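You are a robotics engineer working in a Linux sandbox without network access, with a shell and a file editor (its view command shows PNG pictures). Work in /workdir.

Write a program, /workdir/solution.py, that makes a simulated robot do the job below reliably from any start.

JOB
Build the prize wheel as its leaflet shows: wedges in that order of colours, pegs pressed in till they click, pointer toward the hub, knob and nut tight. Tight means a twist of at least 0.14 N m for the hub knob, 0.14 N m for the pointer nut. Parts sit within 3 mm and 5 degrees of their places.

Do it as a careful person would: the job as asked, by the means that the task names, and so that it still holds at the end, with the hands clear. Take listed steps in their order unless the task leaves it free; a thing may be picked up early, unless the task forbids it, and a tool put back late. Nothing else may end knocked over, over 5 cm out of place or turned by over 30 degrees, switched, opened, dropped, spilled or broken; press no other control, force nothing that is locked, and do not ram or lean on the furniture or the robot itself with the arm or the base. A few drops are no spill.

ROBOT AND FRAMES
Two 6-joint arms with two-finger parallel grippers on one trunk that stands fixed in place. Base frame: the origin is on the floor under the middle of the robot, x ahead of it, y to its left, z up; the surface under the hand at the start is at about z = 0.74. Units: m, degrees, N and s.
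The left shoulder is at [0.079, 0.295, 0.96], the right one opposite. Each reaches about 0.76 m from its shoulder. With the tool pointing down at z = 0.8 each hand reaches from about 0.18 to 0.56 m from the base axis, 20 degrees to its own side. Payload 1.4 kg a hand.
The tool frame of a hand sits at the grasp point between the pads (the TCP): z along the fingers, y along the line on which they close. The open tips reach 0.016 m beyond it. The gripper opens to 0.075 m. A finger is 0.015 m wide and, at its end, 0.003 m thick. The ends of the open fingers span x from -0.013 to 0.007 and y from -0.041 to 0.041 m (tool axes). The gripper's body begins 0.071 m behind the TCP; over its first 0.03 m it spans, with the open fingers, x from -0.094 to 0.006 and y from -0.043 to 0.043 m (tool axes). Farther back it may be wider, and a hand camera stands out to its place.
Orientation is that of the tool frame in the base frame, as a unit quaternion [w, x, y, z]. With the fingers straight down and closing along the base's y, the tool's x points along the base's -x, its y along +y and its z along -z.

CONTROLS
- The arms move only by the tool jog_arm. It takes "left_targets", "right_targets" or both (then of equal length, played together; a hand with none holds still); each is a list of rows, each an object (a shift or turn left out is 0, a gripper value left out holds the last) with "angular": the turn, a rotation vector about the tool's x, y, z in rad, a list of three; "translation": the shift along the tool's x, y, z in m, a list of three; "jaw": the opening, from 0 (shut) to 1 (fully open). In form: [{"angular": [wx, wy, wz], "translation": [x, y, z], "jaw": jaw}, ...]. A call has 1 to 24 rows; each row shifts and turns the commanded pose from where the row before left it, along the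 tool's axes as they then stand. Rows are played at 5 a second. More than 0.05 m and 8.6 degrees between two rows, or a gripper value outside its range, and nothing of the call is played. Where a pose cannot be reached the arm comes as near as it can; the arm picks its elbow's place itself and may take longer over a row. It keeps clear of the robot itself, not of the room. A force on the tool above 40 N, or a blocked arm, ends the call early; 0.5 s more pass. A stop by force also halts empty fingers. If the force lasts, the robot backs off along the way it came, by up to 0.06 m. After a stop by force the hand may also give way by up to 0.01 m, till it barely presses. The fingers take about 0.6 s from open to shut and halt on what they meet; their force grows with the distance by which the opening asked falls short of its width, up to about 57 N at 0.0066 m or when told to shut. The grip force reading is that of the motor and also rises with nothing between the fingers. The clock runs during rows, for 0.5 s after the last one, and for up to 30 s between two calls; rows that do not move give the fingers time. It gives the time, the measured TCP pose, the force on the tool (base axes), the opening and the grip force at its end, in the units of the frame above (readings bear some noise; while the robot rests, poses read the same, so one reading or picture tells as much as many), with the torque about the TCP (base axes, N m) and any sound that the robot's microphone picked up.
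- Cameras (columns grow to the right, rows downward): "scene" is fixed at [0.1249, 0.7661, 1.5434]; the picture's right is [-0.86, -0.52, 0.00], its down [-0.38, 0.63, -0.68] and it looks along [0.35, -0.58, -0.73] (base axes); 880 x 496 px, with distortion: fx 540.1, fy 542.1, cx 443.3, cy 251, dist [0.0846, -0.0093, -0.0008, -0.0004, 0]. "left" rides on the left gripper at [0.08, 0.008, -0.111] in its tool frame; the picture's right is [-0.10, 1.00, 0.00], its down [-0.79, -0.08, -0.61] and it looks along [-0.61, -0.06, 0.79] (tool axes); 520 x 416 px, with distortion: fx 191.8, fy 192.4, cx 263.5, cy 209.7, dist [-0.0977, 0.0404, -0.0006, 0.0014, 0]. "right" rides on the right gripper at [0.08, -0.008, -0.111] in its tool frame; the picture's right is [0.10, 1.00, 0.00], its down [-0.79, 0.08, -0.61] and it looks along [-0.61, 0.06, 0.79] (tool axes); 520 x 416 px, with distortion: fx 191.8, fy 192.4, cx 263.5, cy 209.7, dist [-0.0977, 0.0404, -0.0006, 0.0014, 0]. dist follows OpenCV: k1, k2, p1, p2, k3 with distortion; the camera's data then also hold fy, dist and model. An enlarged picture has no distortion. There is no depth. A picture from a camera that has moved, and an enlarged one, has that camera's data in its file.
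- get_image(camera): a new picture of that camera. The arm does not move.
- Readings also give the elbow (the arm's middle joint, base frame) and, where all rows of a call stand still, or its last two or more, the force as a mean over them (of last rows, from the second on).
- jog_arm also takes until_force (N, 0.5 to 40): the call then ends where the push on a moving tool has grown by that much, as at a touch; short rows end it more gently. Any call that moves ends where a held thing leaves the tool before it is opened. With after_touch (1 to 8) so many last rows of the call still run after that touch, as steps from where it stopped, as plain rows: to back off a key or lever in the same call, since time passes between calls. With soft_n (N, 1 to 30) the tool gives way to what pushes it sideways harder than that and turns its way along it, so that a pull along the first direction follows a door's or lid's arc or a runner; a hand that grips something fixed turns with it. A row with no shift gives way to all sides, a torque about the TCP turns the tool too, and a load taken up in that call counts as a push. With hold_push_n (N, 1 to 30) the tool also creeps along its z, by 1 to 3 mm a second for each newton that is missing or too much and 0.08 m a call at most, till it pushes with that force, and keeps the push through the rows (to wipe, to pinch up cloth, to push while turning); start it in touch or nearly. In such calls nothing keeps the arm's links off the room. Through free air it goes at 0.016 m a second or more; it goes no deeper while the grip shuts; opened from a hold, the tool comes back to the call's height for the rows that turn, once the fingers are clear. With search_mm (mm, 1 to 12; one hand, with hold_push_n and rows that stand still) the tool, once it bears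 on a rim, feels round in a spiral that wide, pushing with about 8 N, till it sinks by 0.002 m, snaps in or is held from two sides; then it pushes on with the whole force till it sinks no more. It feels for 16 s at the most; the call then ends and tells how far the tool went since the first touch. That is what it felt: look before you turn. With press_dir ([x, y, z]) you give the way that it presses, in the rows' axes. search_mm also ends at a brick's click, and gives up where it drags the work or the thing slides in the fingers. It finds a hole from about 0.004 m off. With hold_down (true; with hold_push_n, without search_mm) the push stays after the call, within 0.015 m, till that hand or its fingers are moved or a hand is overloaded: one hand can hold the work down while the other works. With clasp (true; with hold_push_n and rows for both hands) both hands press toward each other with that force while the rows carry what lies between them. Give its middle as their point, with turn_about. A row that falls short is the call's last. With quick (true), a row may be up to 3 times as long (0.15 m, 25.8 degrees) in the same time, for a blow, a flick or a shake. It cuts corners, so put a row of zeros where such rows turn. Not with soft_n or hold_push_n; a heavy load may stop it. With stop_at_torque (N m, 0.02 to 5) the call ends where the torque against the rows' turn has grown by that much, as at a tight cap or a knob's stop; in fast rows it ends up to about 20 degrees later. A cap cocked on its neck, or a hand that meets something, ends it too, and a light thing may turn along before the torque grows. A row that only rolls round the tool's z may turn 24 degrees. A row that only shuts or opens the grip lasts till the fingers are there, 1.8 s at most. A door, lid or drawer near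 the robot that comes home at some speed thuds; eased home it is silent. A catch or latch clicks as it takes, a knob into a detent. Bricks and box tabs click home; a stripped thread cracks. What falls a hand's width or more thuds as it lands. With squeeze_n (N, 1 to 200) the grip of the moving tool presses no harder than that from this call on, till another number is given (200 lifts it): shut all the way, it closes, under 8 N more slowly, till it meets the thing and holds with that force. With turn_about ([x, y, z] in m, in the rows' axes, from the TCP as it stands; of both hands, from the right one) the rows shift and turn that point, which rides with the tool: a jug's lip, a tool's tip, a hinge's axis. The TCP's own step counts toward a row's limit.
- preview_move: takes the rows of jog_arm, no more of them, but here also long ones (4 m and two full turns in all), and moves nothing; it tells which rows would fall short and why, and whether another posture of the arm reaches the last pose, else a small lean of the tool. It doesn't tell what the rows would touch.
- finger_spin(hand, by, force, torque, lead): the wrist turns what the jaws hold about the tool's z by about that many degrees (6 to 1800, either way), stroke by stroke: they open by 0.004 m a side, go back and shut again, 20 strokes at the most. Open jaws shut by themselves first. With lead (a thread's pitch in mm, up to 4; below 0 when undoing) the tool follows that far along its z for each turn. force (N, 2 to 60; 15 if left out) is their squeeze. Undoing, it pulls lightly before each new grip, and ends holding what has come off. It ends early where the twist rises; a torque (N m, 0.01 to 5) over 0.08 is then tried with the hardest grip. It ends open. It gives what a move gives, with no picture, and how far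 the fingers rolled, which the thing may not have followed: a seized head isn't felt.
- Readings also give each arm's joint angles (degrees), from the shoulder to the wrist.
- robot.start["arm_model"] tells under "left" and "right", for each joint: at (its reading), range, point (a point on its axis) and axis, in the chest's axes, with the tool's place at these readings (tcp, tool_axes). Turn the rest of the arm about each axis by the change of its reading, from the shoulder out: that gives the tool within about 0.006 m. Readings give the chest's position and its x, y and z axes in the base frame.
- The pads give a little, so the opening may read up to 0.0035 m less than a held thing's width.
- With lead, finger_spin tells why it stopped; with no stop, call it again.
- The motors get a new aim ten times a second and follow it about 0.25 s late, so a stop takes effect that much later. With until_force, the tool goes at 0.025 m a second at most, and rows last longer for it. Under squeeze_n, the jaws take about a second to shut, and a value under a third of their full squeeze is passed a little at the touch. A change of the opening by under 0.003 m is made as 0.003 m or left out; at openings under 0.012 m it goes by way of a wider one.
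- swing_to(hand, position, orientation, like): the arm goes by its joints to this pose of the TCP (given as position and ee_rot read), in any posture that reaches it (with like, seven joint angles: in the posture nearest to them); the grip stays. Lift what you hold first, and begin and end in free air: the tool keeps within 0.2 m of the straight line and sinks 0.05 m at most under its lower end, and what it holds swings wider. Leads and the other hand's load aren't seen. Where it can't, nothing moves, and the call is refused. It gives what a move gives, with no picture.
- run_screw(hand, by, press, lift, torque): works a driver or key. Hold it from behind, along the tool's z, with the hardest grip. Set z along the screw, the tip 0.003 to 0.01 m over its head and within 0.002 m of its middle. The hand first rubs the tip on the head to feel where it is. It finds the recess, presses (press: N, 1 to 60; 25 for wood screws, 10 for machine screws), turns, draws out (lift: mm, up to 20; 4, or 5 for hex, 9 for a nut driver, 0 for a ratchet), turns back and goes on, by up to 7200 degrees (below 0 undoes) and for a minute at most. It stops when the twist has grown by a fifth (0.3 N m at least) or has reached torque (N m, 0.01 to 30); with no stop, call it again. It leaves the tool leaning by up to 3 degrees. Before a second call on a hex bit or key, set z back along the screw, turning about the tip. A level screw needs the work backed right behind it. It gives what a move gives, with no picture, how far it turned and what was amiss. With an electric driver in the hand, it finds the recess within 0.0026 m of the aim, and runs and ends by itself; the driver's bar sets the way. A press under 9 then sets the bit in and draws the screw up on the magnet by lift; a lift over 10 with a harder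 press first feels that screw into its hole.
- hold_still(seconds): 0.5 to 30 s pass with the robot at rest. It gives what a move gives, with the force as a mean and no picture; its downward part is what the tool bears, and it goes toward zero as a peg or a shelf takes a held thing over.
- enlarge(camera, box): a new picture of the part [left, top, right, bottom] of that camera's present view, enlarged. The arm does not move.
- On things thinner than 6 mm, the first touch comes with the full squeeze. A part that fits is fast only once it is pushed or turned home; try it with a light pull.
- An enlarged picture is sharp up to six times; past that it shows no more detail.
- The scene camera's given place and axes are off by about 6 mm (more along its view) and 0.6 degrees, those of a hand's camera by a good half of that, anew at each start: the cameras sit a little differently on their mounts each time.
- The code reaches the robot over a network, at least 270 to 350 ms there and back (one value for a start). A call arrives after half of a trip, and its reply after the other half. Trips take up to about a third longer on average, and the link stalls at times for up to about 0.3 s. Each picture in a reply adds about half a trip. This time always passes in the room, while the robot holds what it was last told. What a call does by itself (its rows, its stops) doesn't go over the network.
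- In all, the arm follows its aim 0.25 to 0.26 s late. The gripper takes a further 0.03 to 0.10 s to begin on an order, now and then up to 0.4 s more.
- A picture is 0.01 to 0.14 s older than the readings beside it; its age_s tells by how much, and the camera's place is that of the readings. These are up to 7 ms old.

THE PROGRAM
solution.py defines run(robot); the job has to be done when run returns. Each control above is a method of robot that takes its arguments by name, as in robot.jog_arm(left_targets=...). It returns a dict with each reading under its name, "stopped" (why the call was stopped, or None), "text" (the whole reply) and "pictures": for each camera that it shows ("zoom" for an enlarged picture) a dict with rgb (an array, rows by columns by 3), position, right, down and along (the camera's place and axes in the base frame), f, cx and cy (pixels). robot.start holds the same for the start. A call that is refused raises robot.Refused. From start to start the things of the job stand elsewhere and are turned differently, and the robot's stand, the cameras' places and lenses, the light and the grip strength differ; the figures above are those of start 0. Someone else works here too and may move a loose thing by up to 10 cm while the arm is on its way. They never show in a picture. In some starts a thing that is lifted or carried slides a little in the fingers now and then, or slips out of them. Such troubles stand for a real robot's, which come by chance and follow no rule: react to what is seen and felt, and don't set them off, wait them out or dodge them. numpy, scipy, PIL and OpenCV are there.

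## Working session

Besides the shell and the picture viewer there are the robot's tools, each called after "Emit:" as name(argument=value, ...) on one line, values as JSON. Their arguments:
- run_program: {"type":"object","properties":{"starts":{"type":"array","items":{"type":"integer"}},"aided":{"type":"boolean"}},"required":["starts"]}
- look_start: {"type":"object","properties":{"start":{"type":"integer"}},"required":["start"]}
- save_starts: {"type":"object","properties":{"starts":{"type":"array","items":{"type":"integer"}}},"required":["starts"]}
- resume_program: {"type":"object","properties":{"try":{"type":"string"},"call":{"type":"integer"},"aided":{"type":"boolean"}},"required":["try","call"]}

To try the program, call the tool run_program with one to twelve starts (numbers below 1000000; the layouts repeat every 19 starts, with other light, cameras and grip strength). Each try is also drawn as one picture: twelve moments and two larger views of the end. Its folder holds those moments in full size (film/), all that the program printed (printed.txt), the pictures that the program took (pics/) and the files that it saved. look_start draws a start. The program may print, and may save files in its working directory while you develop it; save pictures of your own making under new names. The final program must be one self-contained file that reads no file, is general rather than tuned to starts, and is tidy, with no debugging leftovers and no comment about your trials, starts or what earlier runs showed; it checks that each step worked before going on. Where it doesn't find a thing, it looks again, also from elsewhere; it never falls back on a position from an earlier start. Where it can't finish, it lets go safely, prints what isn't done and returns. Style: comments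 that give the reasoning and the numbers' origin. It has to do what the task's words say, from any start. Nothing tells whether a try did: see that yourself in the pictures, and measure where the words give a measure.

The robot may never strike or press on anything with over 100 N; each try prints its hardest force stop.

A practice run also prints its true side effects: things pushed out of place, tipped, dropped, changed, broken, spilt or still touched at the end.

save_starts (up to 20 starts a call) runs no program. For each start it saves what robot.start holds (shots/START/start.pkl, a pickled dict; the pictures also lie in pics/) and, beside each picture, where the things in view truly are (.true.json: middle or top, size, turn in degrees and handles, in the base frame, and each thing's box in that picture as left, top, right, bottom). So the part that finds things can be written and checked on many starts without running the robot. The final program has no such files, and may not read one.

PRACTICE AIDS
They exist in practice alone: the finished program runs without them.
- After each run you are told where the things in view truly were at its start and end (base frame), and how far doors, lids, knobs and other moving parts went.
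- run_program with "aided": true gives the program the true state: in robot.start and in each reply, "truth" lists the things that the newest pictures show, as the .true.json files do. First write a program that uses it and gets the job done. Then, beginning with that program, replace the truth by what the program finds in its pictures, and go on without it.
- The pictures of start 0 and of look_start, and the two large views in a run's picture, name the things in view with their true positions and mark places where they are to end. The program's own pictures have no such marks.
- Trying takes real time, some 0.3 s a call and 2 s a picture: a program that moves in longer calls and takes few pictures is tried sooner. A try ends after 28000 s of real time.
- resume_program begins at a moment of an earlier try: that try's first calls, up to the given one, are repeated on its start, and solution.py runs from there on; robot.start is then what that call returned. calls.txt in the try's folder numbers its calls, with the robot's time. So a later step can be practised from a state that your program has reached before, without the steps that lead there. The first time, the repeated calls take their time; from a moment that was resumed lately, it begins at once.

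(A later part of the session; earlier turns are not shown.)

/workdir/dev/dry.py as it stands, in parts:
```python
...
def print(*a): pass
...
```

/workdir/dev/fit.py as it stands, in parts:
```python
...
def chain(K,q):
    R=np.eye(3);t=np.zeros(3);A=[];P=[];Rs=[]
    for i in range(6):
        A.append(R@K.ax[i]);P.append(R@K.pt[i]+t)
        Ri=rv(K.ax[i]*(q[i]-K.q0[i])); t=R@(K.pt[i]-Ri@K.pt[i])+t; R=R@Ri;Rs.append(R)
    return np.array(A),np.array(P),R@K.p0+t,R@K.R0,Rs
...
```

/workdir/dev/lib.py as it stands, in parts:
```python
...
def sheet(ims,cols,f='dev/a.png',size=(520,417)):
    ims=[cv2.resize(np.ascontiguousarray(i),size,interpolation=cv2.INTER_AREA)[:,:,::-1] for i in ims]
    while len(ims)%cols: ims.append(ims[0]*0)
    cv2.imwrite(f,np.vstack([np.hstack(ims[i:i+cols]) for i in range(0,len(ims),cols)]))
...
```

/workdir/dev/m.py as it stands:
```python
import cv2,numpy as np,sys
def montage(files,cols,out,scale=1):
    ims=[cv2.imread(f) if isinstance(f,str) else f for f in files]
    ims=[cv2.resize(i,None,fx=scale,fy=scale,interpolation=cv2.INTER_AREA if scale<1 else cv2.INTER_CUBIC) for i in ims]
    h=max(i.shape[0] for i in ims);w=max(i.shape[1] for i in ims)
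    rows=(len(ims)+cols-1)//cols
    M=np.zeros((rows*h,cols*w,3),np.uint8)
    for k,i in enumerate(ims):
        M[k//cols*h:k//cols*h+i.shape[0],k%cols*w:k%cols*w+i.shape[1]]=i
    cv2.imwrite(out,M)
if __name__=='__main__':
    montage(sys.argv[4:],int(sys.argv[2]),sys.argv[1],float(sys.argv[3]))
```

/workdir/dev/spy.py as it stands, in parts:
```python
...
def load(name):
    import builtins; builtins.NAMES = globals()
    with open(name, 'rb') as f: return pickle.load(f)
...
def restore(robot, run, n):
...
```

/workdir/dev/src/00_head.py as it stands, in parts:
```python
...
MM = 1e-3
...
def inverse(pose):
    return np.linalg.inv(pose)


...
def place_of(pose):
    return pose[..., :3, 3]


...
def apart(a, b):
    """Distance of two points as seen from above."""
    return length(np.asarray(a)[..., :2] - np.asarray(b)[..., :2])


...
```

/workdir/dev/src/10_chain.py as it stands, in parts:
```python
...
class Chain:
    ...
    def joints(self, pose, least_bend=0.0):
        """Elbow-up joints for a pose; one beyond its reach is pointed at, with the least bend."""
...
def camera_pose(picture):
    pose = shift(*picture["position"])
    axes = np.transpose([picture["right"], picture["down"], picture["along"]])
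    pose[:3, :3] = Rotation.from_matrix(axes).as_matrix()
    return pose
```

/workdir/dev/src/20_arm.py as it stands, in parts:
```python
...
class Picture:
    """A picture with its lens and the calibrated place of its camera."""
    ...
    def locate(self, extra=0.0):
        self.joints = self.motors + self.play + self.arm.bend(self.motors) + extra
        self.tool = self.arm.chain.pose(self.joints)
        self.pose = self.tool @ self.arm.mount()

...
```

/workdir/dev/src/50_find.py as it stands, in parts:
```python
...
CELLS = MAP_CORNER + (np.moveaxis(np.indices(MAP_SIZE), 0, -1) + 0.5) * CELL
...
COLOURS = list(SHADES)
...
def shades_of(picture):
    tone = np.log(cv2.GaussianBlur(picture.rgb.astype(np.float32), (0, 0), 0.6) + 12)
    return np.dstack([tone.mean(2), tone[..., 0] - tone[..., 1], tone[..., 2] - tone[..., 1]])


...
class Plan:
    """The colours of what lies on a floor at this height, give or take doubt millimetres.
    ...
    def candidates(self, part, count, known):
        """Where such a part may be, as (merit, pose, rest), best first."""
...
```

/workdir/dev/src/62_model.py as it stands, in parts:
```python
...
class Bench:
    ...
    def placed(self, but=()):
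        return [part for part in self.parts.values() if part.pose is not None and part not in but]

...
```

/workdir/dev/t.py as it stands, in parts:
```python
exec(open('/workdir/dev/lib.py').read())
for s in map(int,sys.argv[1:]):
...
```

View /workdir/dev/a.png

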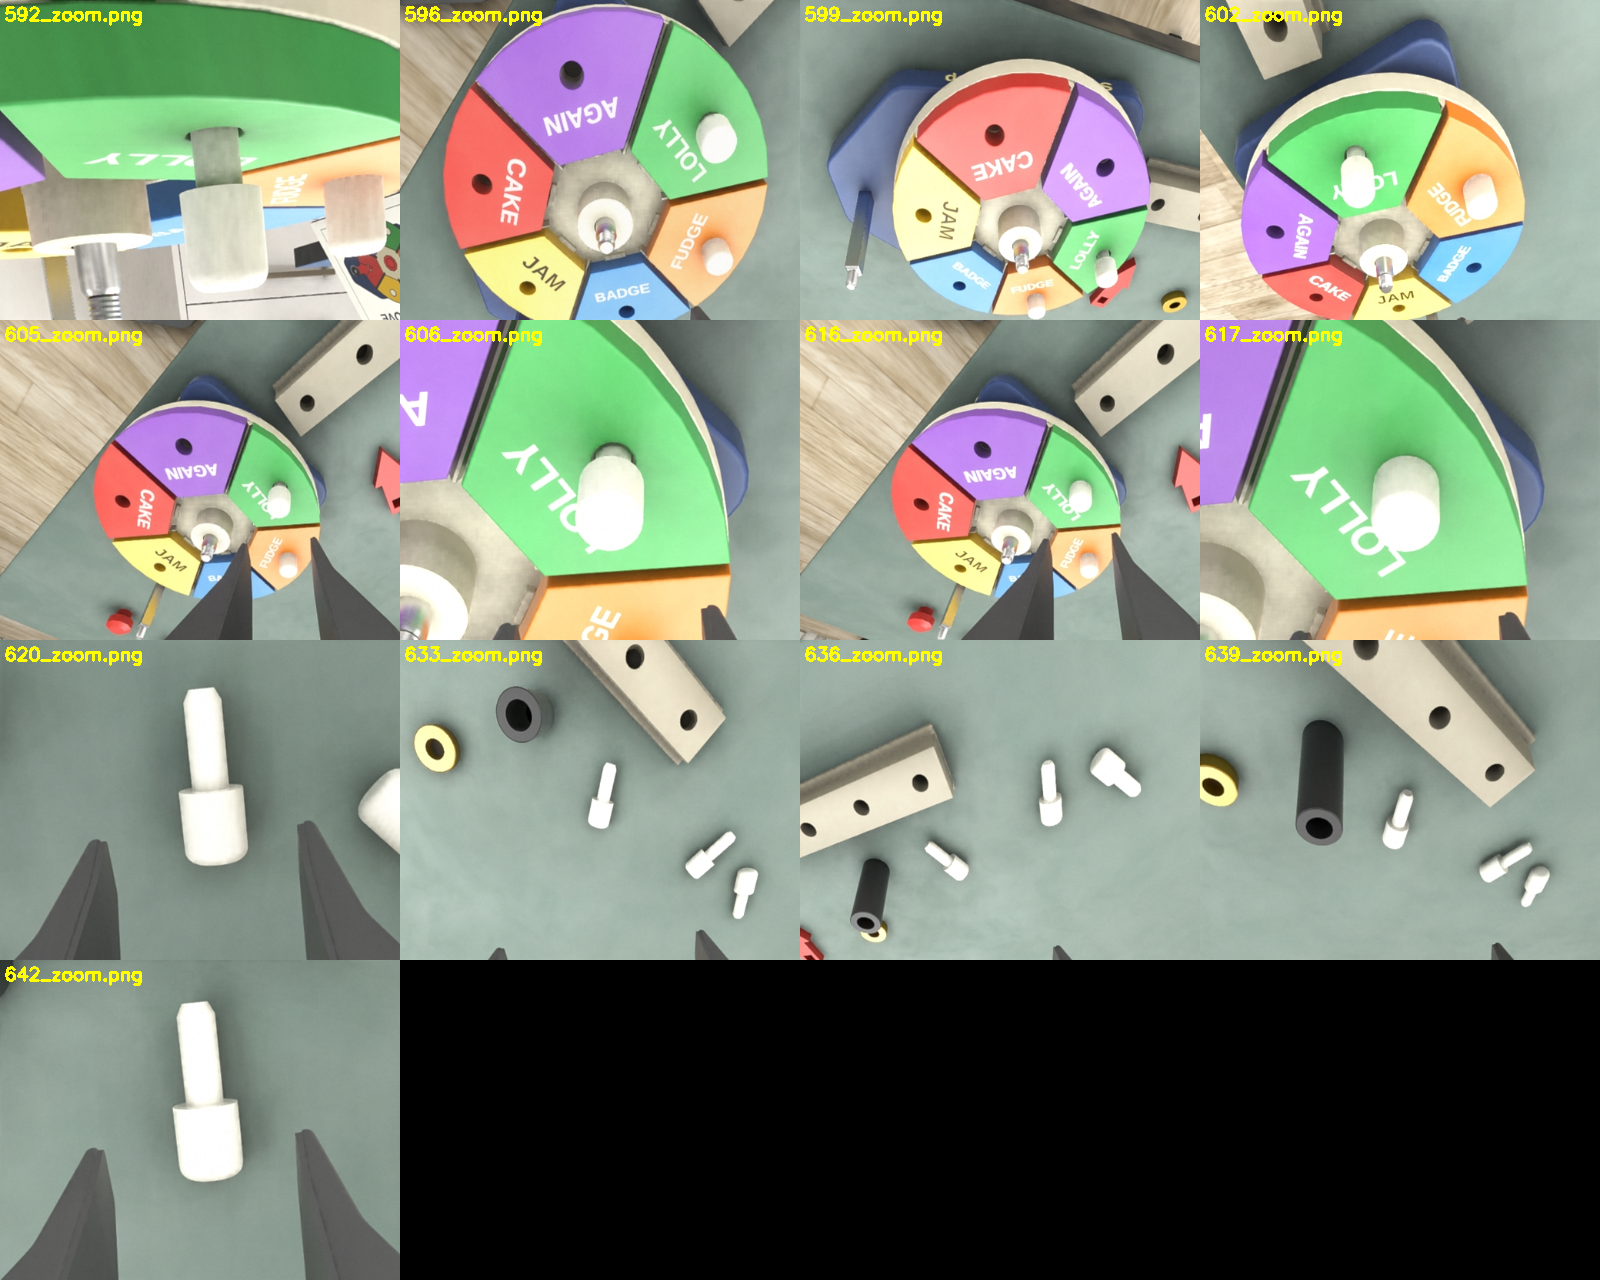

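```bash
cd /workdir; cat > dev/pics.py <<'E'
import cv2,glob,numpy as np,sys
run,a,b=sys.argv[1],int(sys.argv[2]),int(sys.argv[3]); cols=int(sys.argv[4]) if len(sys.argv)>4 else 5
fs=[f for f in sorted(glob.glob(f'/workdir/runs/{run}/pics/*.png'),key=lambda f:int(f.split('/')[-1].split('_')[0])) if a<=int(f.split('/')[-1].split('_')[0])<=b]
w=1300//cols
ims=[cv2.resize(cv2.imread(f),(w,w*4//5),interpolation=cv2.INTER_AREA) for f in fs]
for im,f in zip(ims,fs): cv2.putText(im,f.split('/')[-1].split('_')[0],(4,20),0,.6,(0,255,255),2)
while len(ims)%cols: ims.append(ims[0]*0)
cv2.imwrite('/workdir/dev/a.png',np.vstack([np.hstack(ims[i:i+cols]) for i in range(0,len(ims),cols)]))
E
python3 dev/pics.py 046_start32 643 700; grep -n "peg" runs/046_start32/log.txt | grep " T " | awk -F'[# ]' '$2>=590 && $2<=645' | cut -c1-300 | head
```

```text
(no output)
```

View /workdir/dev/a.png

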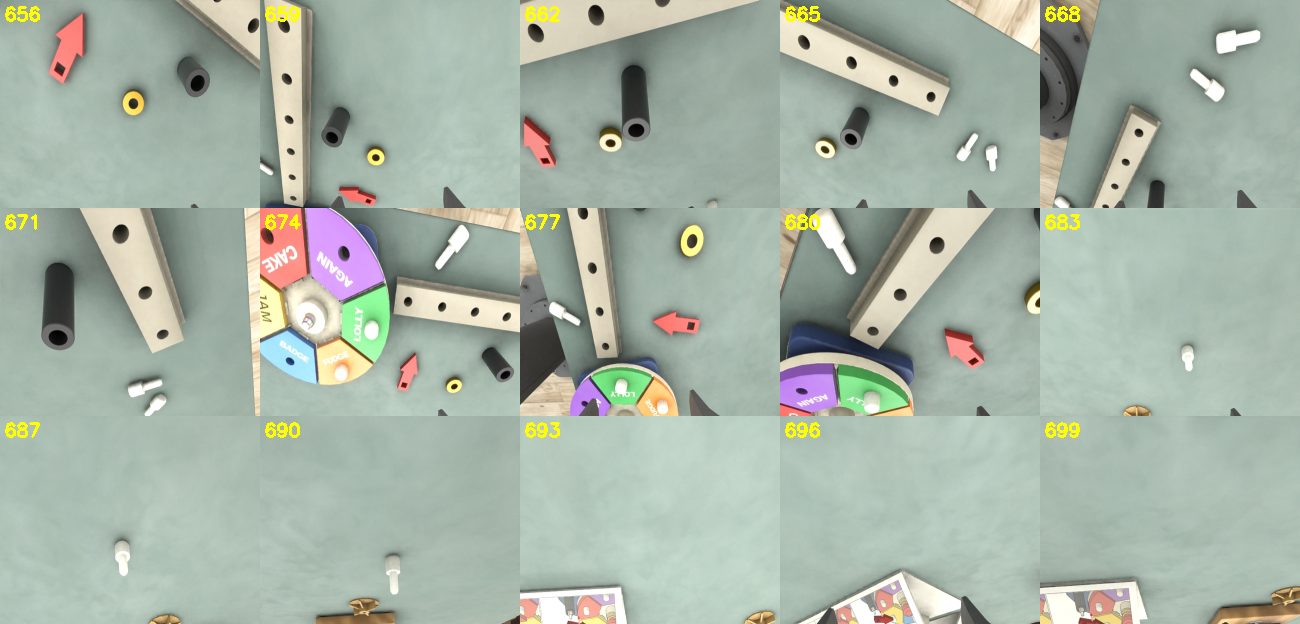

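```bash
cd /workdir; grep -n "found peg\|DROP\|PLAN peg" runs/046_start32/log.txt | cut -c1-200; python3 - <<'E'
import json,numpy as np
for n in (683,687,690):
    d=json.load(open(f'/workdir/runs/046_start32/pics/{n}_zoom.json')); print({k:v for k,v in d.items() if k in('position','along','f')})
E
ls runs/046_start32/pics | grep -i true | head -3
```

```text
23:#55 ~ found peg 1 0.78 [416.3 441.1 6.7] 0
24:#55 ~ found peg 2 0.75 [319.4 144.3 7.5] 0
25:#55 ~ found peg 3 0.74 [398.7 298.5 6.3] 0
26:#55 ~ found peg 4 0.70 [540.0 159.9 8.0] 0
27:#55 ~ found peg 5 0.69 [380.6 346.8 7.1] 0
28:#55 ~ found peg 6 0.65 [359.5 384.9 7.7] 0
410:#294 DROP red wedge row 7 [405.2 -27.4 146.7]
537:#383 PLAN peg 5 left cost 2.48 final True tilt 20.00 width 14.00 span 14.00
671:#463 PLAN peg 4 left cost 2.57 final True tilt 42.00 width 14.00 span 14.00
726:#502 PLAN peg 5 left cost 2.59 final True tilt 20.00 width 14.00 span 14.00
822:#561 PLAN peg 6 left cost 2.66 final True tilt 20.00 width 14.00 span 14.00
833:#569 DROP peg 6 row 5 [433.3 329.6 122.1]
843:#582 found peg 6 0.80 [378.0 389.9 6.1] 0
846:#582 PLAN peg 3 left cost 2.81 final True tilt 20.00 width 14.00 span 14.00
858:#591 DROP peg 3 row 7 [485.7 240.7 126.7]
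892:#640 found peg 3 0.36 [868.4 -32.9 7.8] 0
895:#640 PLAN peg 6 left cost 3.16 final True tilt 20.00 width 14.00 span 14.00
974:#688 PLAN peg 1 left cost 5.47 final False tilt 0.00 width 14.00 span 14.00
1002:#706 PLAN peg 1 left cost 2.55 final True tilt 28.00 width 14.00 span 14.00
1013:#715 DROP peg 1 row 3 [418.5 438.9 153.6]
1023:#728 found peg 1 0.86 [424.7 422.6 6.8] 0
1026:#728 PLAN peg 1 left cost 2.91 final True tilt 28.00 width 14.00 span 14.00
1097:#771 PLAN peg 2 right cost 7.89 final False tilt 16.00 width 14.00 span 14.00
1129:#792 PLAN peg 2 right cost 2.10 final True tilt 28.00 width 14.00 span 14.00
{'position': [0.4808, 0.2689, 0.9708], 'along': [0.7785, 0.3243, -0.5373], 'f': 412.8}
{'position': [0.4616, 0.4556, 0.9768], 'along': [0.7031, -0.564, -0.4332], 'f': 558.9}
{'position': [0.3729, 0.3204, 0.8573], 'along': [0.9982, 0.0261, -0.0528], 'f': 507.2}
```

```bash
cd /workdir; cat dev/lib.py; cat runs/046_start32/pics/683_zoom.json; cat dev/src/45_fit.py
```

```text
import glob,pickle,sys,json,time
for _f in sorted(glob.glob('/workdir/dev/src/*.py')): exec(compile(open(_f).read(),_f,'exec'))
sys.path.insert(0,'/workdir/dev')
from m import montage
np.set_printoptions(suppress=True,precision=3,linewidth=200)
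class Fake:
    def __init__(s,start): s.start=start
def mkpic(arm,raw,play,gap=0.075):
    p=Picture(raw,None);p.arm,p.play,p.gap=arm,play,gap
    p.motors=arm.chain.joints(camera_pose(raw)@inverse(arm.chain.mount));p.locate();return p
exec(open('/workdir/dev/spy.py').read())
def sheet(ims,cols,f='dev/a.png',size=(520,417)):
    ims=[cv2.resize(np.ascontiguousarray(i),size,interpolation=cv2.INTER_AREA)[:,:,::-1] for i in ims]
    while len(ims)%cols: ims.append(ims[0]*0)
    cv2.imwrite(f,np.vstack([np.hstack(ims[i:i+cols]) for i in range(0,len(ims),cols)]))
def rectify(p,o,u,v,x0,x1,y0,y1,k=10,grid=5):
    X,Y=np.meshgrid(np.arange(x0*k,x1*k)/k,np.arange(y1*k,y0*k,-1)/k)
    px=p.project(np.array(o)+(X[...,None]*np.array(u)+Y[...,None]*np.array(v))*MM).astype(np.float32)
    im=cv2.remap(p.rgb,px[...,0],px[...,1],cv2.INTER_CUBIC);ov=im.copy()
    for x in range(int(np.ceil(x0/grid))*grid,x1,grid):
        cv2.line(ov,(int((x-x0)*k),0),(int((x-x0)*k),9999),(0,255,255) if x else (255,0,255),1)
        if x%(2*grid)==0: cv2.putText(im,str(x),(int((x-x0)*k)+2,12),0,.4,(255,255,0),1);cv2.putText(ov,str(x),(int((x-x0)*k)+2,12),0,.4,(255,255,0),1)
    for y in range(int(np.ceil(y0/grid))*grid,y1,grid):
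        cv2.line(ov,(0,int((y1-y)*k)),(9999,int((y1-y)*k)),(0,255,255) if y else (255,0,255),1)
        if y%(2*grid)==0: cv2.putText(im,str(y),(2,int((y1-y)*k)-2),0,.4,(255,255,0),1);cv2.putText(ov,str(y),(2,int((y1-y)*k)-2),0,.4,(255,255,0),1)
    return cv2.addWeighted(im,.65,ov,.35,0)
def side(p,o,*a,**k):
    d=np.array(o)-place_of(p.pose);u=unit(np.cross(d,UP));return rectify(p,o,u,UP,*a,**k)
def top(p,o,yaw,*a,**k):
    c,s=np.cos(yaw*DEG),np.sin(yaw*DEG);return rectify(p,o,[c,s,0],[-s,c,0],*a,**k)
def pack(ims,W=2000,f='dev/a.png'):
    out=np.zeros((4000,W,3),np.uint8);x=y=h=0
    for i in ims:
        if x+i.shape[1]>W: x=0;y+=h+4;h=0
        out[y:y+i.shape[0],x:x+i.shape[1]]=i;x+=i.shape[1]+4;h=max(h,i.shape[0])
    cv2.imwrite(f,out[:y+h,:,::-1])
def overlay(p,items,screens=(),k=1):
    im=cv2.resize(p.rgb,None,fx=k,fy=k,interpolation=cv2.INTER_CUBIC).copy()
    for (shape,pose),col in zip(items,itertools.cycle([(0,255,0),(255,0,255),(0,255,255),(255,255,0)])):
        for u,v in drawn_lines(p,shape,pose,screens)[0]: cv2.circle(im,(int(((u+.5)*k-.5)*16),int(((v+.5)*k-.5)*16)),10,col,-1,cv2.LINE_AA,4)
    return im
def sd(rot,yaw,xy,z): return np.diag(np.r_[rot*DEG,rot*DEG,yaw*DEG,xy*MM,xy*MM,z*MM]**2)
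def judge(arms,verbose=True):
    obs=load('/workdir/dev/obs.pkl');E=[];X=[]
    for k,p,rel,c,tr in obs:
        p.arm=arms[SIDES.index(p.arm.side)];p.locate();T=p.pose@rel;E.append(carry(T,c[None])[0]-tr);X.append(tr)
    E=np.array(E);X=np.array(X);A=np.concatenate([-cross_matrix(X-X.mean(0)),np.tile(np.eye(3),(len(X),1,1))],2).reshape(-1,6)
    w=np.linalg.lstsq(A,E.ravel(),rcond=None)[0];R=(E.ravel()-A@w).reshape(-1,3)
    if verbose:
        for o,r in zip(obs,R): print('  %-8s'%o[0],np.round(r/MM,1),np.round(o[1].joints/DEG))
    print('rigid',w[:3]/DEG,w[3:]/MM,'rms',R.std(0)/MM)

def truth_of(s):
    t=json.load(open(f'/workdir/shots/{s}/pics/000_scene.true.json'))['things']
    for c in('left','right'):
        t+=[o for o in json.load(open(f'/workdir/shots/{s}/pics/000_{c}.true.json'))['things'] if all(o['centre']!=u['centre'] for u in t)]
    return t
{"position": [0.4808, 0.2689, 0.9708], "right": [-0.338, 0.9381, 0.0766], "down": [0.5289, 0.1219, 0.8399], "along": [0.7785, 0.3243, -0.5373], "f": 412.8, "cx": 281.9, "cy": 472.5, "age_s": 0.023}# ---------------------------------------------------------------------------------------------
# Fitting a shape to the edges in a picture
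# ---------------------------------------------------------------------------------------------

EDGE_DIRECTIONS = 8
Sighting = collections.namedtuple("Sighting", "pose information quality")


def edge_strength(across, along):
    """From 0 to 1; slopes count only as far as they run across the line."""
    slope = np.maximum(length(across) - length(along), 0)
    return slope ** 2 / (slope ** 2 + 0.12 ** 2)


def sample(image, pixels):
    pixels = pixels.astype(np.float32)
    return cv2.remap(image, pixels[..., 0], pixels[..., 1], cv2.INTER_LINEAR)


def drawn_lines(picture, shape, pose, screens):
    """Where the shape's lines fall in the picture, their normals there, and how they move with it.

    screens are the (shape, pose) pairs that may stand in the way.
    """
    eye = place_of(picture.pose)
    points, directions = shape.visible_outline(carry(inverse(pose), eye[None])[0])
    points, directions = carry(pose, points), directions @ pose[:3, :3].T
    keep = picture.shows(picture.project(points), 4)
    for other, other_pose in screens:
        back = inverse(other_pose)
        keep[keep] = ~other.hides(carry(back, points[keep]), carry(back, eye[None])[0], 0.3 * MM)
    points, directions = points[keep], directions[keep]
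    pixels = picture.project(points)
    slope = np.stack([picture.project(points + 1e-5 * axis) - pixels for axis in np.eye(3)], -1) / 1e-5
    normals = unit(np.einsum("nij,nj->ni", slope, directions))[:, ::-1] * [1, -1]
    motion = np.concatenate([-slope @ cross_matrix(points - place_of(pose)), slope], -1)
    return pixels, normals, motion


def rough_matches(slopes, pixels, normals, motion, root, scale):
    """The few best of many poses drawn from the prior, as steps from its middle."""
    draws = np.random.default_rng(0).uniform(-2.5, 2.5, (3000, 6)) * np.linspace(0.3, 1, 3000)[:, None] ** 0.3
    steps = draws @ root.T
    some = slice(None, None, len(pixels) // 200 + 1)
    moves = (np.float32(steps) @ np.float32(motion[some]).reshape(-1, 6).T).reshape(len(steps), -1, 2)
    blur = np.clip(0.12 * moves[::10].std(), 0.15 * MM * scale, 6)
    reach = np.abs(moves[::10]).max() + 2 * blur
    low, high = np.maximum(pixels.min(0) - reach, 0).astype(int), (pixels.max(0) + reach).astype(int) + 1
    gx, gy = (slope[low[1]:high[1], low[0]:high[0]] for slope in slopes)
    moved = moves + np.float32(pixels[some] - low)
    direction = np.rint(np.arctan2(normals[some, 1], normals[some, 0]) / np.pi * EDGE_DIRECTIONS)
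    score = np.zeros(len(steps))
    for k in range(EDGE_DIRECTIONS):
        lines = direction % EDGE_DIRECTIONS == k
        if lines.any():
            c, s = np.float32([np.cos(k * np.pi / EDGE_DIRECTIONS), np.sin(k * np.pi / EDGE_DIRECTIONS)])
            strength = edge_strength(c * gx + s * gy, c * gy - s * gx)
            score += sample(cv2.GaussianBlur(strength, (0, 0), blur), moved[:, lines]).sum(1)
    best = []
    for _ in range(3):
        best.append(score.argmax())
        score[length(moves[:, ::7] - moves[best[-1], ::7]).mean(1) < 3 * blur] = -1
    return steps[best], blur


def edges_near(slopes, pixels, normals, reach):
    """Offsets and strengths of the edges along each normal; the strength is 0 but at a peak."""
    offsets = np.arange(-reach, reach + 1.0)
    gx, gy = (sample(slope, pixels[:, None] + offsets[:, None] * normals[:, None]) for slope in slopes)
    c, s = normals.T[:, :, None, None]
    across = c * gx + s * gy
    size, strength = length(across), edge_strength(across, c * gy - s * gx)[:, 1:-1]
    before, here, after = size[:, :-2], size[:, 1:-1], size[:, 2:]
    peak = (here > before) & (here >= after)
    fine = 0.5 * (after - before) / np.maximum(2 * here - before - after, 1e-9)
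    # Beside a strong edge, a faint one is mostly its shadow.
    share = here / np.maximum(cv2.dilate(here, np.ones((1, 9))), 1e-9)
    return offsets[1:-1] + fine * peak, strength * peak * share


def observe(picture, shape, pose, spread, screens=()):
    """Fits the shape near pose, which is uncertain by the covariance spread (turn, then shift).

    Returns the best pose, what the picture tells about it (an inverse covariance), and the share
    of the shape's visible lines that found an edge.
    """
    slopes = picture.slopes
    scale = picture.focal[0] / length(place_of(pose) - place_of(picture.pose))    # pixels per metre
    sharpness = max(0.2 * MM * scale, 0.7)
    pixels, normals, motion = drawn_lines(picture, shape, pose, screens)
    best = Sighting(pose, np.zeros((6, 6)), 0.0)
    if len(pixels) < 20:
        return best
    starts, blur = rough_matches(slopes, pixels, normals, motion, np.linalg.cholesky(spread), scale)
    for step in starts:
        for width in np.geomspace(sharpness + 1.5 * blur, sharpness, 3):
            pixels, normals, motion = drawn_lines(picture, shape, nudged(pose, step), screens)
            if len(pixels) < 20:
                break
            offsets, strength = edges_near(slopes, pixels, normals, int(4 * width) + 2)
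            rows, change = np.einsum("ni,nij->nj", normals, motion), np.zeros(6)
            for _ in range(5):
                pull = strength * np.exp(-0.5 * ((offsets - (rows @ change)[:, None]) / width) ** 2)
                found = pull.sum(1)
                # The errors of neighbouring points go together: all count as some thirty.
                weight = found / (found + 0.2) * min(30 / len(found), 1) / sharpness ** 2
                information = rows.T @ (rows * weight[:, None])
                target = rows.T @ (weight * (pull * offsets).sum(1) / np.maximum(found, 1e-9))
                change = np.linalg.solve(information + inverse(spread), target - np.linalg.solve(spread, step))
            step = step + change
        else:
            quality = np.minimum(found, 1).mean()
            if quality > best.quality:
                best = Sighting(nudged(pose, step), information, quality)
    return best
```

```bash
cd /workdir; cat >> dev/lib.py <<'E'
def pic_of(job, run, n):
    f=glob.glob(f'/workdir/runs/{run}/pics/{n:03d}_*.png')[0]; raw=json.load(open(f[:-3]+'json')); raw['rgb']=cv2.imread(f)[:,:,::-1].copy()
    best=None
    for arm in job.arms:
        p=Picture(raw,None); p.arm,p.play,p.gap=arm,arm.play*0,0.075
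        p.motors=arm.chain.joints(arm.chain.seat@camera_pose(raw)@inverse(arm.chain.mount)); p.locate()
        side=f.split('_')[-1][:-4]
        d=apart(arm.chain.base,raw['position'])
        if best is None or d<best[0]: best=(d,p)
    return best[1]
class R:
    start=None; Refused=RuntimeError
PAL=np.uint8([(90,120,100),(200,160,110),(255,255,255),(0,0,0),(20,20,120),(255,0,0),(255,140,0),(255,255,0),(0,200,0),(0,140,255),(160,0,200),(60,60,60)])
E
cat > dev/t1.py <<'E'
exec(open('/workdir/dev/lib.py').read())
import os; os.chdir('/tmp')
job=restore(R,'046_start32',595); B=job.bench
P=[pic_of(job,'046_start32',n) for n in (683,687,690)]
for p in P: print(p.arm.side, p.arm.table_shade)
pl=Plan(P); part=B.parts['peg 3']
for m,pose,rest in pl.candidates(part,1,B.placed()): print(m,place_of(pose)/MM)
c=COLOURS.index('white'); share=np.minimum(pl.low[c],pl.high[c])
print(share.max(), CELLS[np.unravel_index(share.argmax(),share.shape)])
sheet([p.rgb for p in P]+[PAL[p.labels] for p in P],3,'/workdir/dev/a.png',(433,347))
for p in P:
    s=shades_of(p)-p.arm.table_shade; px=np.unravel_index(s[100:330,200:330,0].argmax(),(230,130)); print(np.median(s[50:150,50:150],axis=(0,1)), s[100+px[0],200+px[1]])
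E
python3 dev/t1.py
```

```text
left [ 4.971 -0.104 -0.061]
left [ 4.971 -0.104 -0.061]
left [ 4.971 -0.104 -0.061]
0.2768538144455119 [647.114 312.551   7.193]
0.22249489509465434 [649.385 344.067   7.603]
0.16175350182249934 [600.5 331.    7. ]
0.11537059827019731 [619.788 300.781   7.   ]
1.0 [0.617 0.329]
[0.34  0.005 0.003] [0.616 0.104 0.061]
[0.281 0.004 0.002] [0.616 0.104 0.061]
[0.26  0.005 0.004] [0.616 0.104 0.061]
```

View /workdir/dev/a.png

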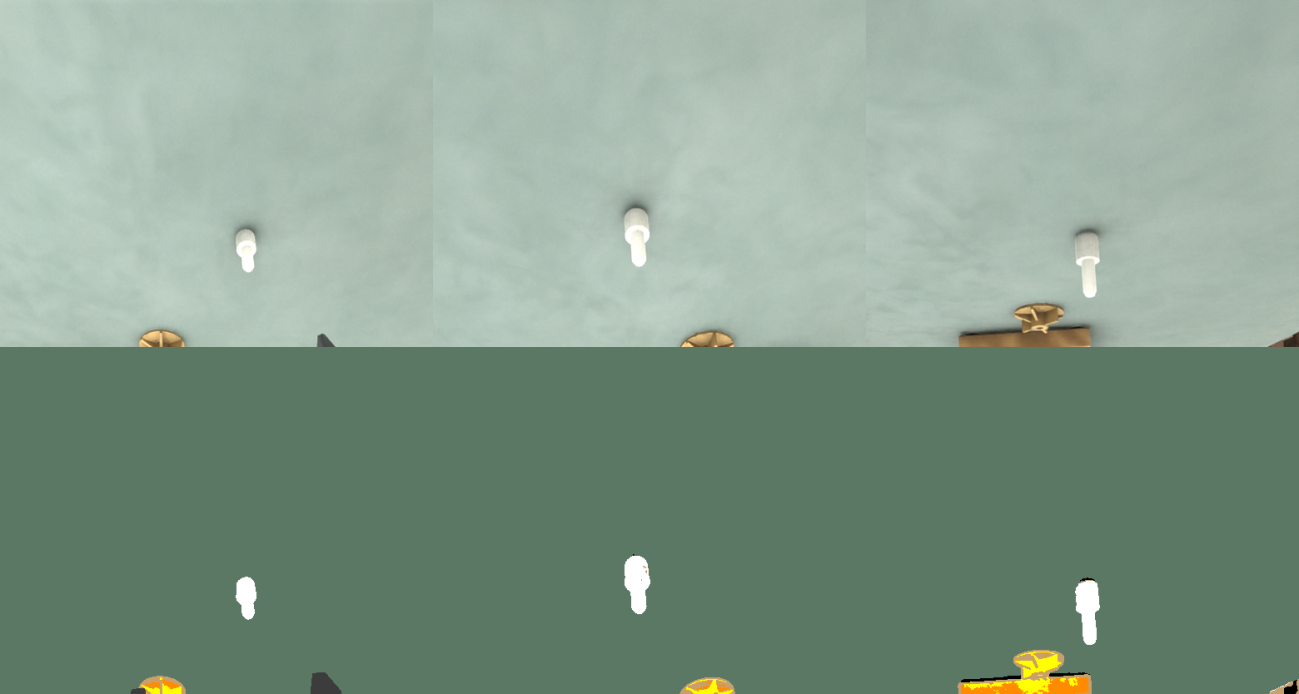

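```bash
cd /workdir; grep -h "tighten\|RAMP" runs/04[4-6]*/log.txt | sed 's/\.0//g' | cut -c1-230; cat dev/dry.py; cat dev/ed.py
```

```text
#1036 tighten [5 17 33 23 27 25 32 29 24 36 51]
#1396 tighten [8 16 22 26 26 20 31 32 33 27 28 38]
#1147 tighten [9 11 17 26 22 25 26 26 24 29 29 27 27 26 28 43]
#1474 tighten [7 18 18 22 28 29 30 34 37]
#946 tighten [4 18 27 27 24 27 30 41]
#1307 tighten [5 11 14 20 26 26 26 28 29 28 29 32 33 33 34 36 37]
#908 tighten [11 15 17 19 17 23 19 24 26 20 25 27 25 23 28 23 22 25 36 39]
#1236 tighten [-1 7 12 23 21 26 25 25 28 20 28 22 26 22 30 33 28 27 24 38]
#1016 tighten [-1 17 31 29 31 30 23 32 30 36 43]
#1347 tighten [2 13 23 22 24 35 20 35 29 26 34 28 34 32 36 32 34 37]
#1071 tighten [7 19 20 19 16 20 21 27 26 18 28 28 34 28 33 33 31 33 32 52]
#1397 tighten [9 14 27 23 28 33 23 36 27 29 32 30 31 31 39]
#979 tighten [3 18 23 27 25 29 25 29 29 27 28 31 31 28 34 43]
#1384 tighten [3 10 12 17 19 21 27 40]
#1218 tighten [15 17 26 22 23 28 28 33 30 24 27 31 24 28 33 55]
#1584 tighten [10 14 18 23 22 33 35 32 28 32 28 37]
#1616 RAMP knob 1 turned -8.50 [4 7 8 5 1 5 5 7 2 5]
#1627 RAMP knob -1 turned 8.66 [-4 -5 -1 -3 -5 -3 0 -1 -13 -3]
#1651 RAMP knob -1 turned 19.93 [0 -11 -22 -26 -24 -21 -25 -29 -30 -23 -25 -25 -28 -19 -22 -16 -19 -21 -19 -18 -14 -17]
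#1671 RAMP nut 1 turned -8.90 [0 2 4 6 4 6 5 1 4 0]
#1682 RAMP nut -1 turned 8.81 [-3 -8 0 -3 -6 -7 -1 -3 -4 -8]
#1706 RAMP nut -1 turned 19.71 [-1 -15 -28 -37 -28 -25 -28 -24 -29 -24 -16 -18 -25 -20 -20 -26 -11 -18 -15 -15 -13 -19]
exec(open('dev/lib.py').read())
import traceback
OUT=[]
def note(*a,level=1):
    if a[0]=='PLAN': OUT.append('%s%s%s%s'%(a[1].replace(' wedge','').replace('peg ','p'),a[2][0].upper(),'' if a[6] else '>','(%.0f)'%a[4] if a[4]>(4 if a[6] else 7) else '')+('/%d'%round(a[8]) if a[8]>43 else '')+('s' if a[12]>a[10]+1 else '')+('w%d'%a[10] if a[1][:3] in('peg','poi') and abs(a[10]-15)>2 else ''))
    if a[0]=='TURN': OUT.append('turn%d'%a[1])
    if a[0]=='HOVER' and a[3]>3: OUT.append('hover(%.0f)'%a[3])
    if a[0]=='TROUBLE': OUT.append('\n  !! %s'%a[1])
    if a[0]=='travel' and a[3]<2: OUT.append('e%d'%a[3])
def checkpoint(job): pass
print_=print
def print(*a): pass
def review(*a): pass
class Rb: Refused=ZeroDivisionError
def teleport(s,way,jaw=None): s.motors=way[-1]-s.bend(way[-1]); s.play=s.play*0; s.gap=jaw or s.gap
Arm.sweep=teleport; Arm.settle=lambda *a:None
class Dry(Job):
    def at(s,T): teleport(s.arm,[s.arm.chain.joints(T,12*DEG)])
    def take(s,part,grip):
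        hold=grip.hold;w=grip.width
        s.travel(shift(z=HOVER)@part.pose@grip.approach,s.opening(part.pose@grip.approach,grip.span,part))
        if s.rng.random()<s.p:
            room=s.bench.room(s.bench.obstacles([part]));r=length(carry(inverse(part.footing)@part.pose,part.shape.corners)[:,:2]).max()
            for _ in range(30):
                a=s.rng.uniform(0,7);T=shift(*s.rng.uniform(.04,.1)*np.array([np.cos(a),np.sin(a)]))@part.pose
                if room[cell_of(place_of(T))]>r+.008 and min(apart(place_of(T),b.chain.base) for b in s.arms)<.66: part.pose=T;OUT.append('MOVED');return 1
        s.at(part.pose@grip.approach);s.arm.gap=w;s.load=Load(part,inverse(hold),w,0,part.pose);part.pose=None
    def drop(s,goal,up):
        if s.load is None: return
        s.travel(shift(z=up)@goal@inverse(s.load.pose));p=s.load.part;p.pose=goal;s.load=None;return p
    def fit(s,part,goal):
        if s.drop(goal,s.bench.seats(part)[1]+.025): part.fitted=True
    def put_down(s,goal):
        part=s.drop(nudged(goal,np.r_[0,0,s.rng.normal(0,.03),s.rng.normal(0,.001,2),0]),.02)
        if part: part.rest = max(part.rests, key=lambda rest: rest.pose[2, :3] @ goal[2, :3]);part.pose = flattened(part.footing, 0.0) @ part.rest.pose
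    def press(s,peg):
        s.hover_over(peg,PEG_HEAD,grip_costs(s.arms,s.bench.obstacles([peg]),PEG_HEAD,peg.pose[None])[:,0]);peg.fast=True
    def screw(s,part):
        s.hover_over(part,part.rest.firm,stroke_costs(s.arms,s.bench.obstacles([part]),part.rest.firm,(shift(z=.003)@part.pose)[None])[:,0]);part.fast=True
    def sight(s,*a): pass
    def look_round(s,*a): pass
    def withdraw(s): s.shaken=False; assert not s.load
    def slide(s,parts,handle,hold,width,path): s.bench.move_on_axle(parts,path[-1]);s.at(shift(z=HOVER)@path[-1]@hold)
    def search(s,part): raise ValueError
def job_of(s,seed=0,p=0):
    arms,poses,inside,H=load(f'dev/found/{s}.pkl');J=Dry.__new__(Dry);B=J.bench=Bench(arms);B.inside,B.fixtures=inside,H
    J.arms=arms;J.arm=arms[1];J.load=None;J.shaken=J.unsure=False;J.rng=np.random.default_rng(seed*100+s);J.p=p
    for a in arms: a.shunned=[];a.robot=Rb
    for k,(T,r) in poses.items(): B.parts[k].pose=T;B.parts[k].rest=B.parts[k].rests[r]
    if os.getenv('TOPPLE'):
        for k in ('knob','nut','post'): q=B.parts[k];q.rest=q.rests[1];q.pose=upright(place_of(q.pose),J.rng.uniform(0,7))@q.rest.pose
    for q in B.placed(): q.lay(q.pose)
    return J
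def mapof(B,s):
    I=(np.dstack([np.sqrt(B.obstacles().heights/.1).clip(0,1)*255]*2+[(B.inside>0)*120]).astype(np.uint8)[::-1,::-1])[50:-40,60:-30].copy();cv2.putText(I,str(s),(10,40),0,1,(255,255,255),2);return I
if __name__=='__main__':
  MISHAPS=0;p=float(sys.argv[1]);seed=int(sys.argv[2])
  for s in map(int,sys.argv[3:]):
    J=job_of(s,seed,p);t=time.time();OUT.clear()
    try: J.build()
    except Exception: OUT.append(traceback.format_exc()[-400:])
    ok=all(q.done for q in J.bench.parts.values())
    print_(s,'OK' if ok else 'FAIL','t%.0f'%(time.time()-t),(place_of(J.bench.stand.pose)[:2]*100).round(),len(OUT),' '.join(OUT if not os.getenv('Q') else OUT[-4:]*(not ok)),flush=True)
    if not ok: cv2.imwrite(f'dev/fail{s}.png',mapof(J.bench,s))
def sub(f,a,b):
    f='/workdir/dev/'+f; s=open(f).read(); assert s.count(a)==1,(f,a,s.count(a)); open(f,'w').write(s.replace(a,b))
def between(f,a,b,new):
    f='/workdir/dev/'+f; s=open(f).read(); i=s.index(a); j=s.index(b,i) if b else len(s); open(f,'w').write(s[:i]+new+s[j:])
```

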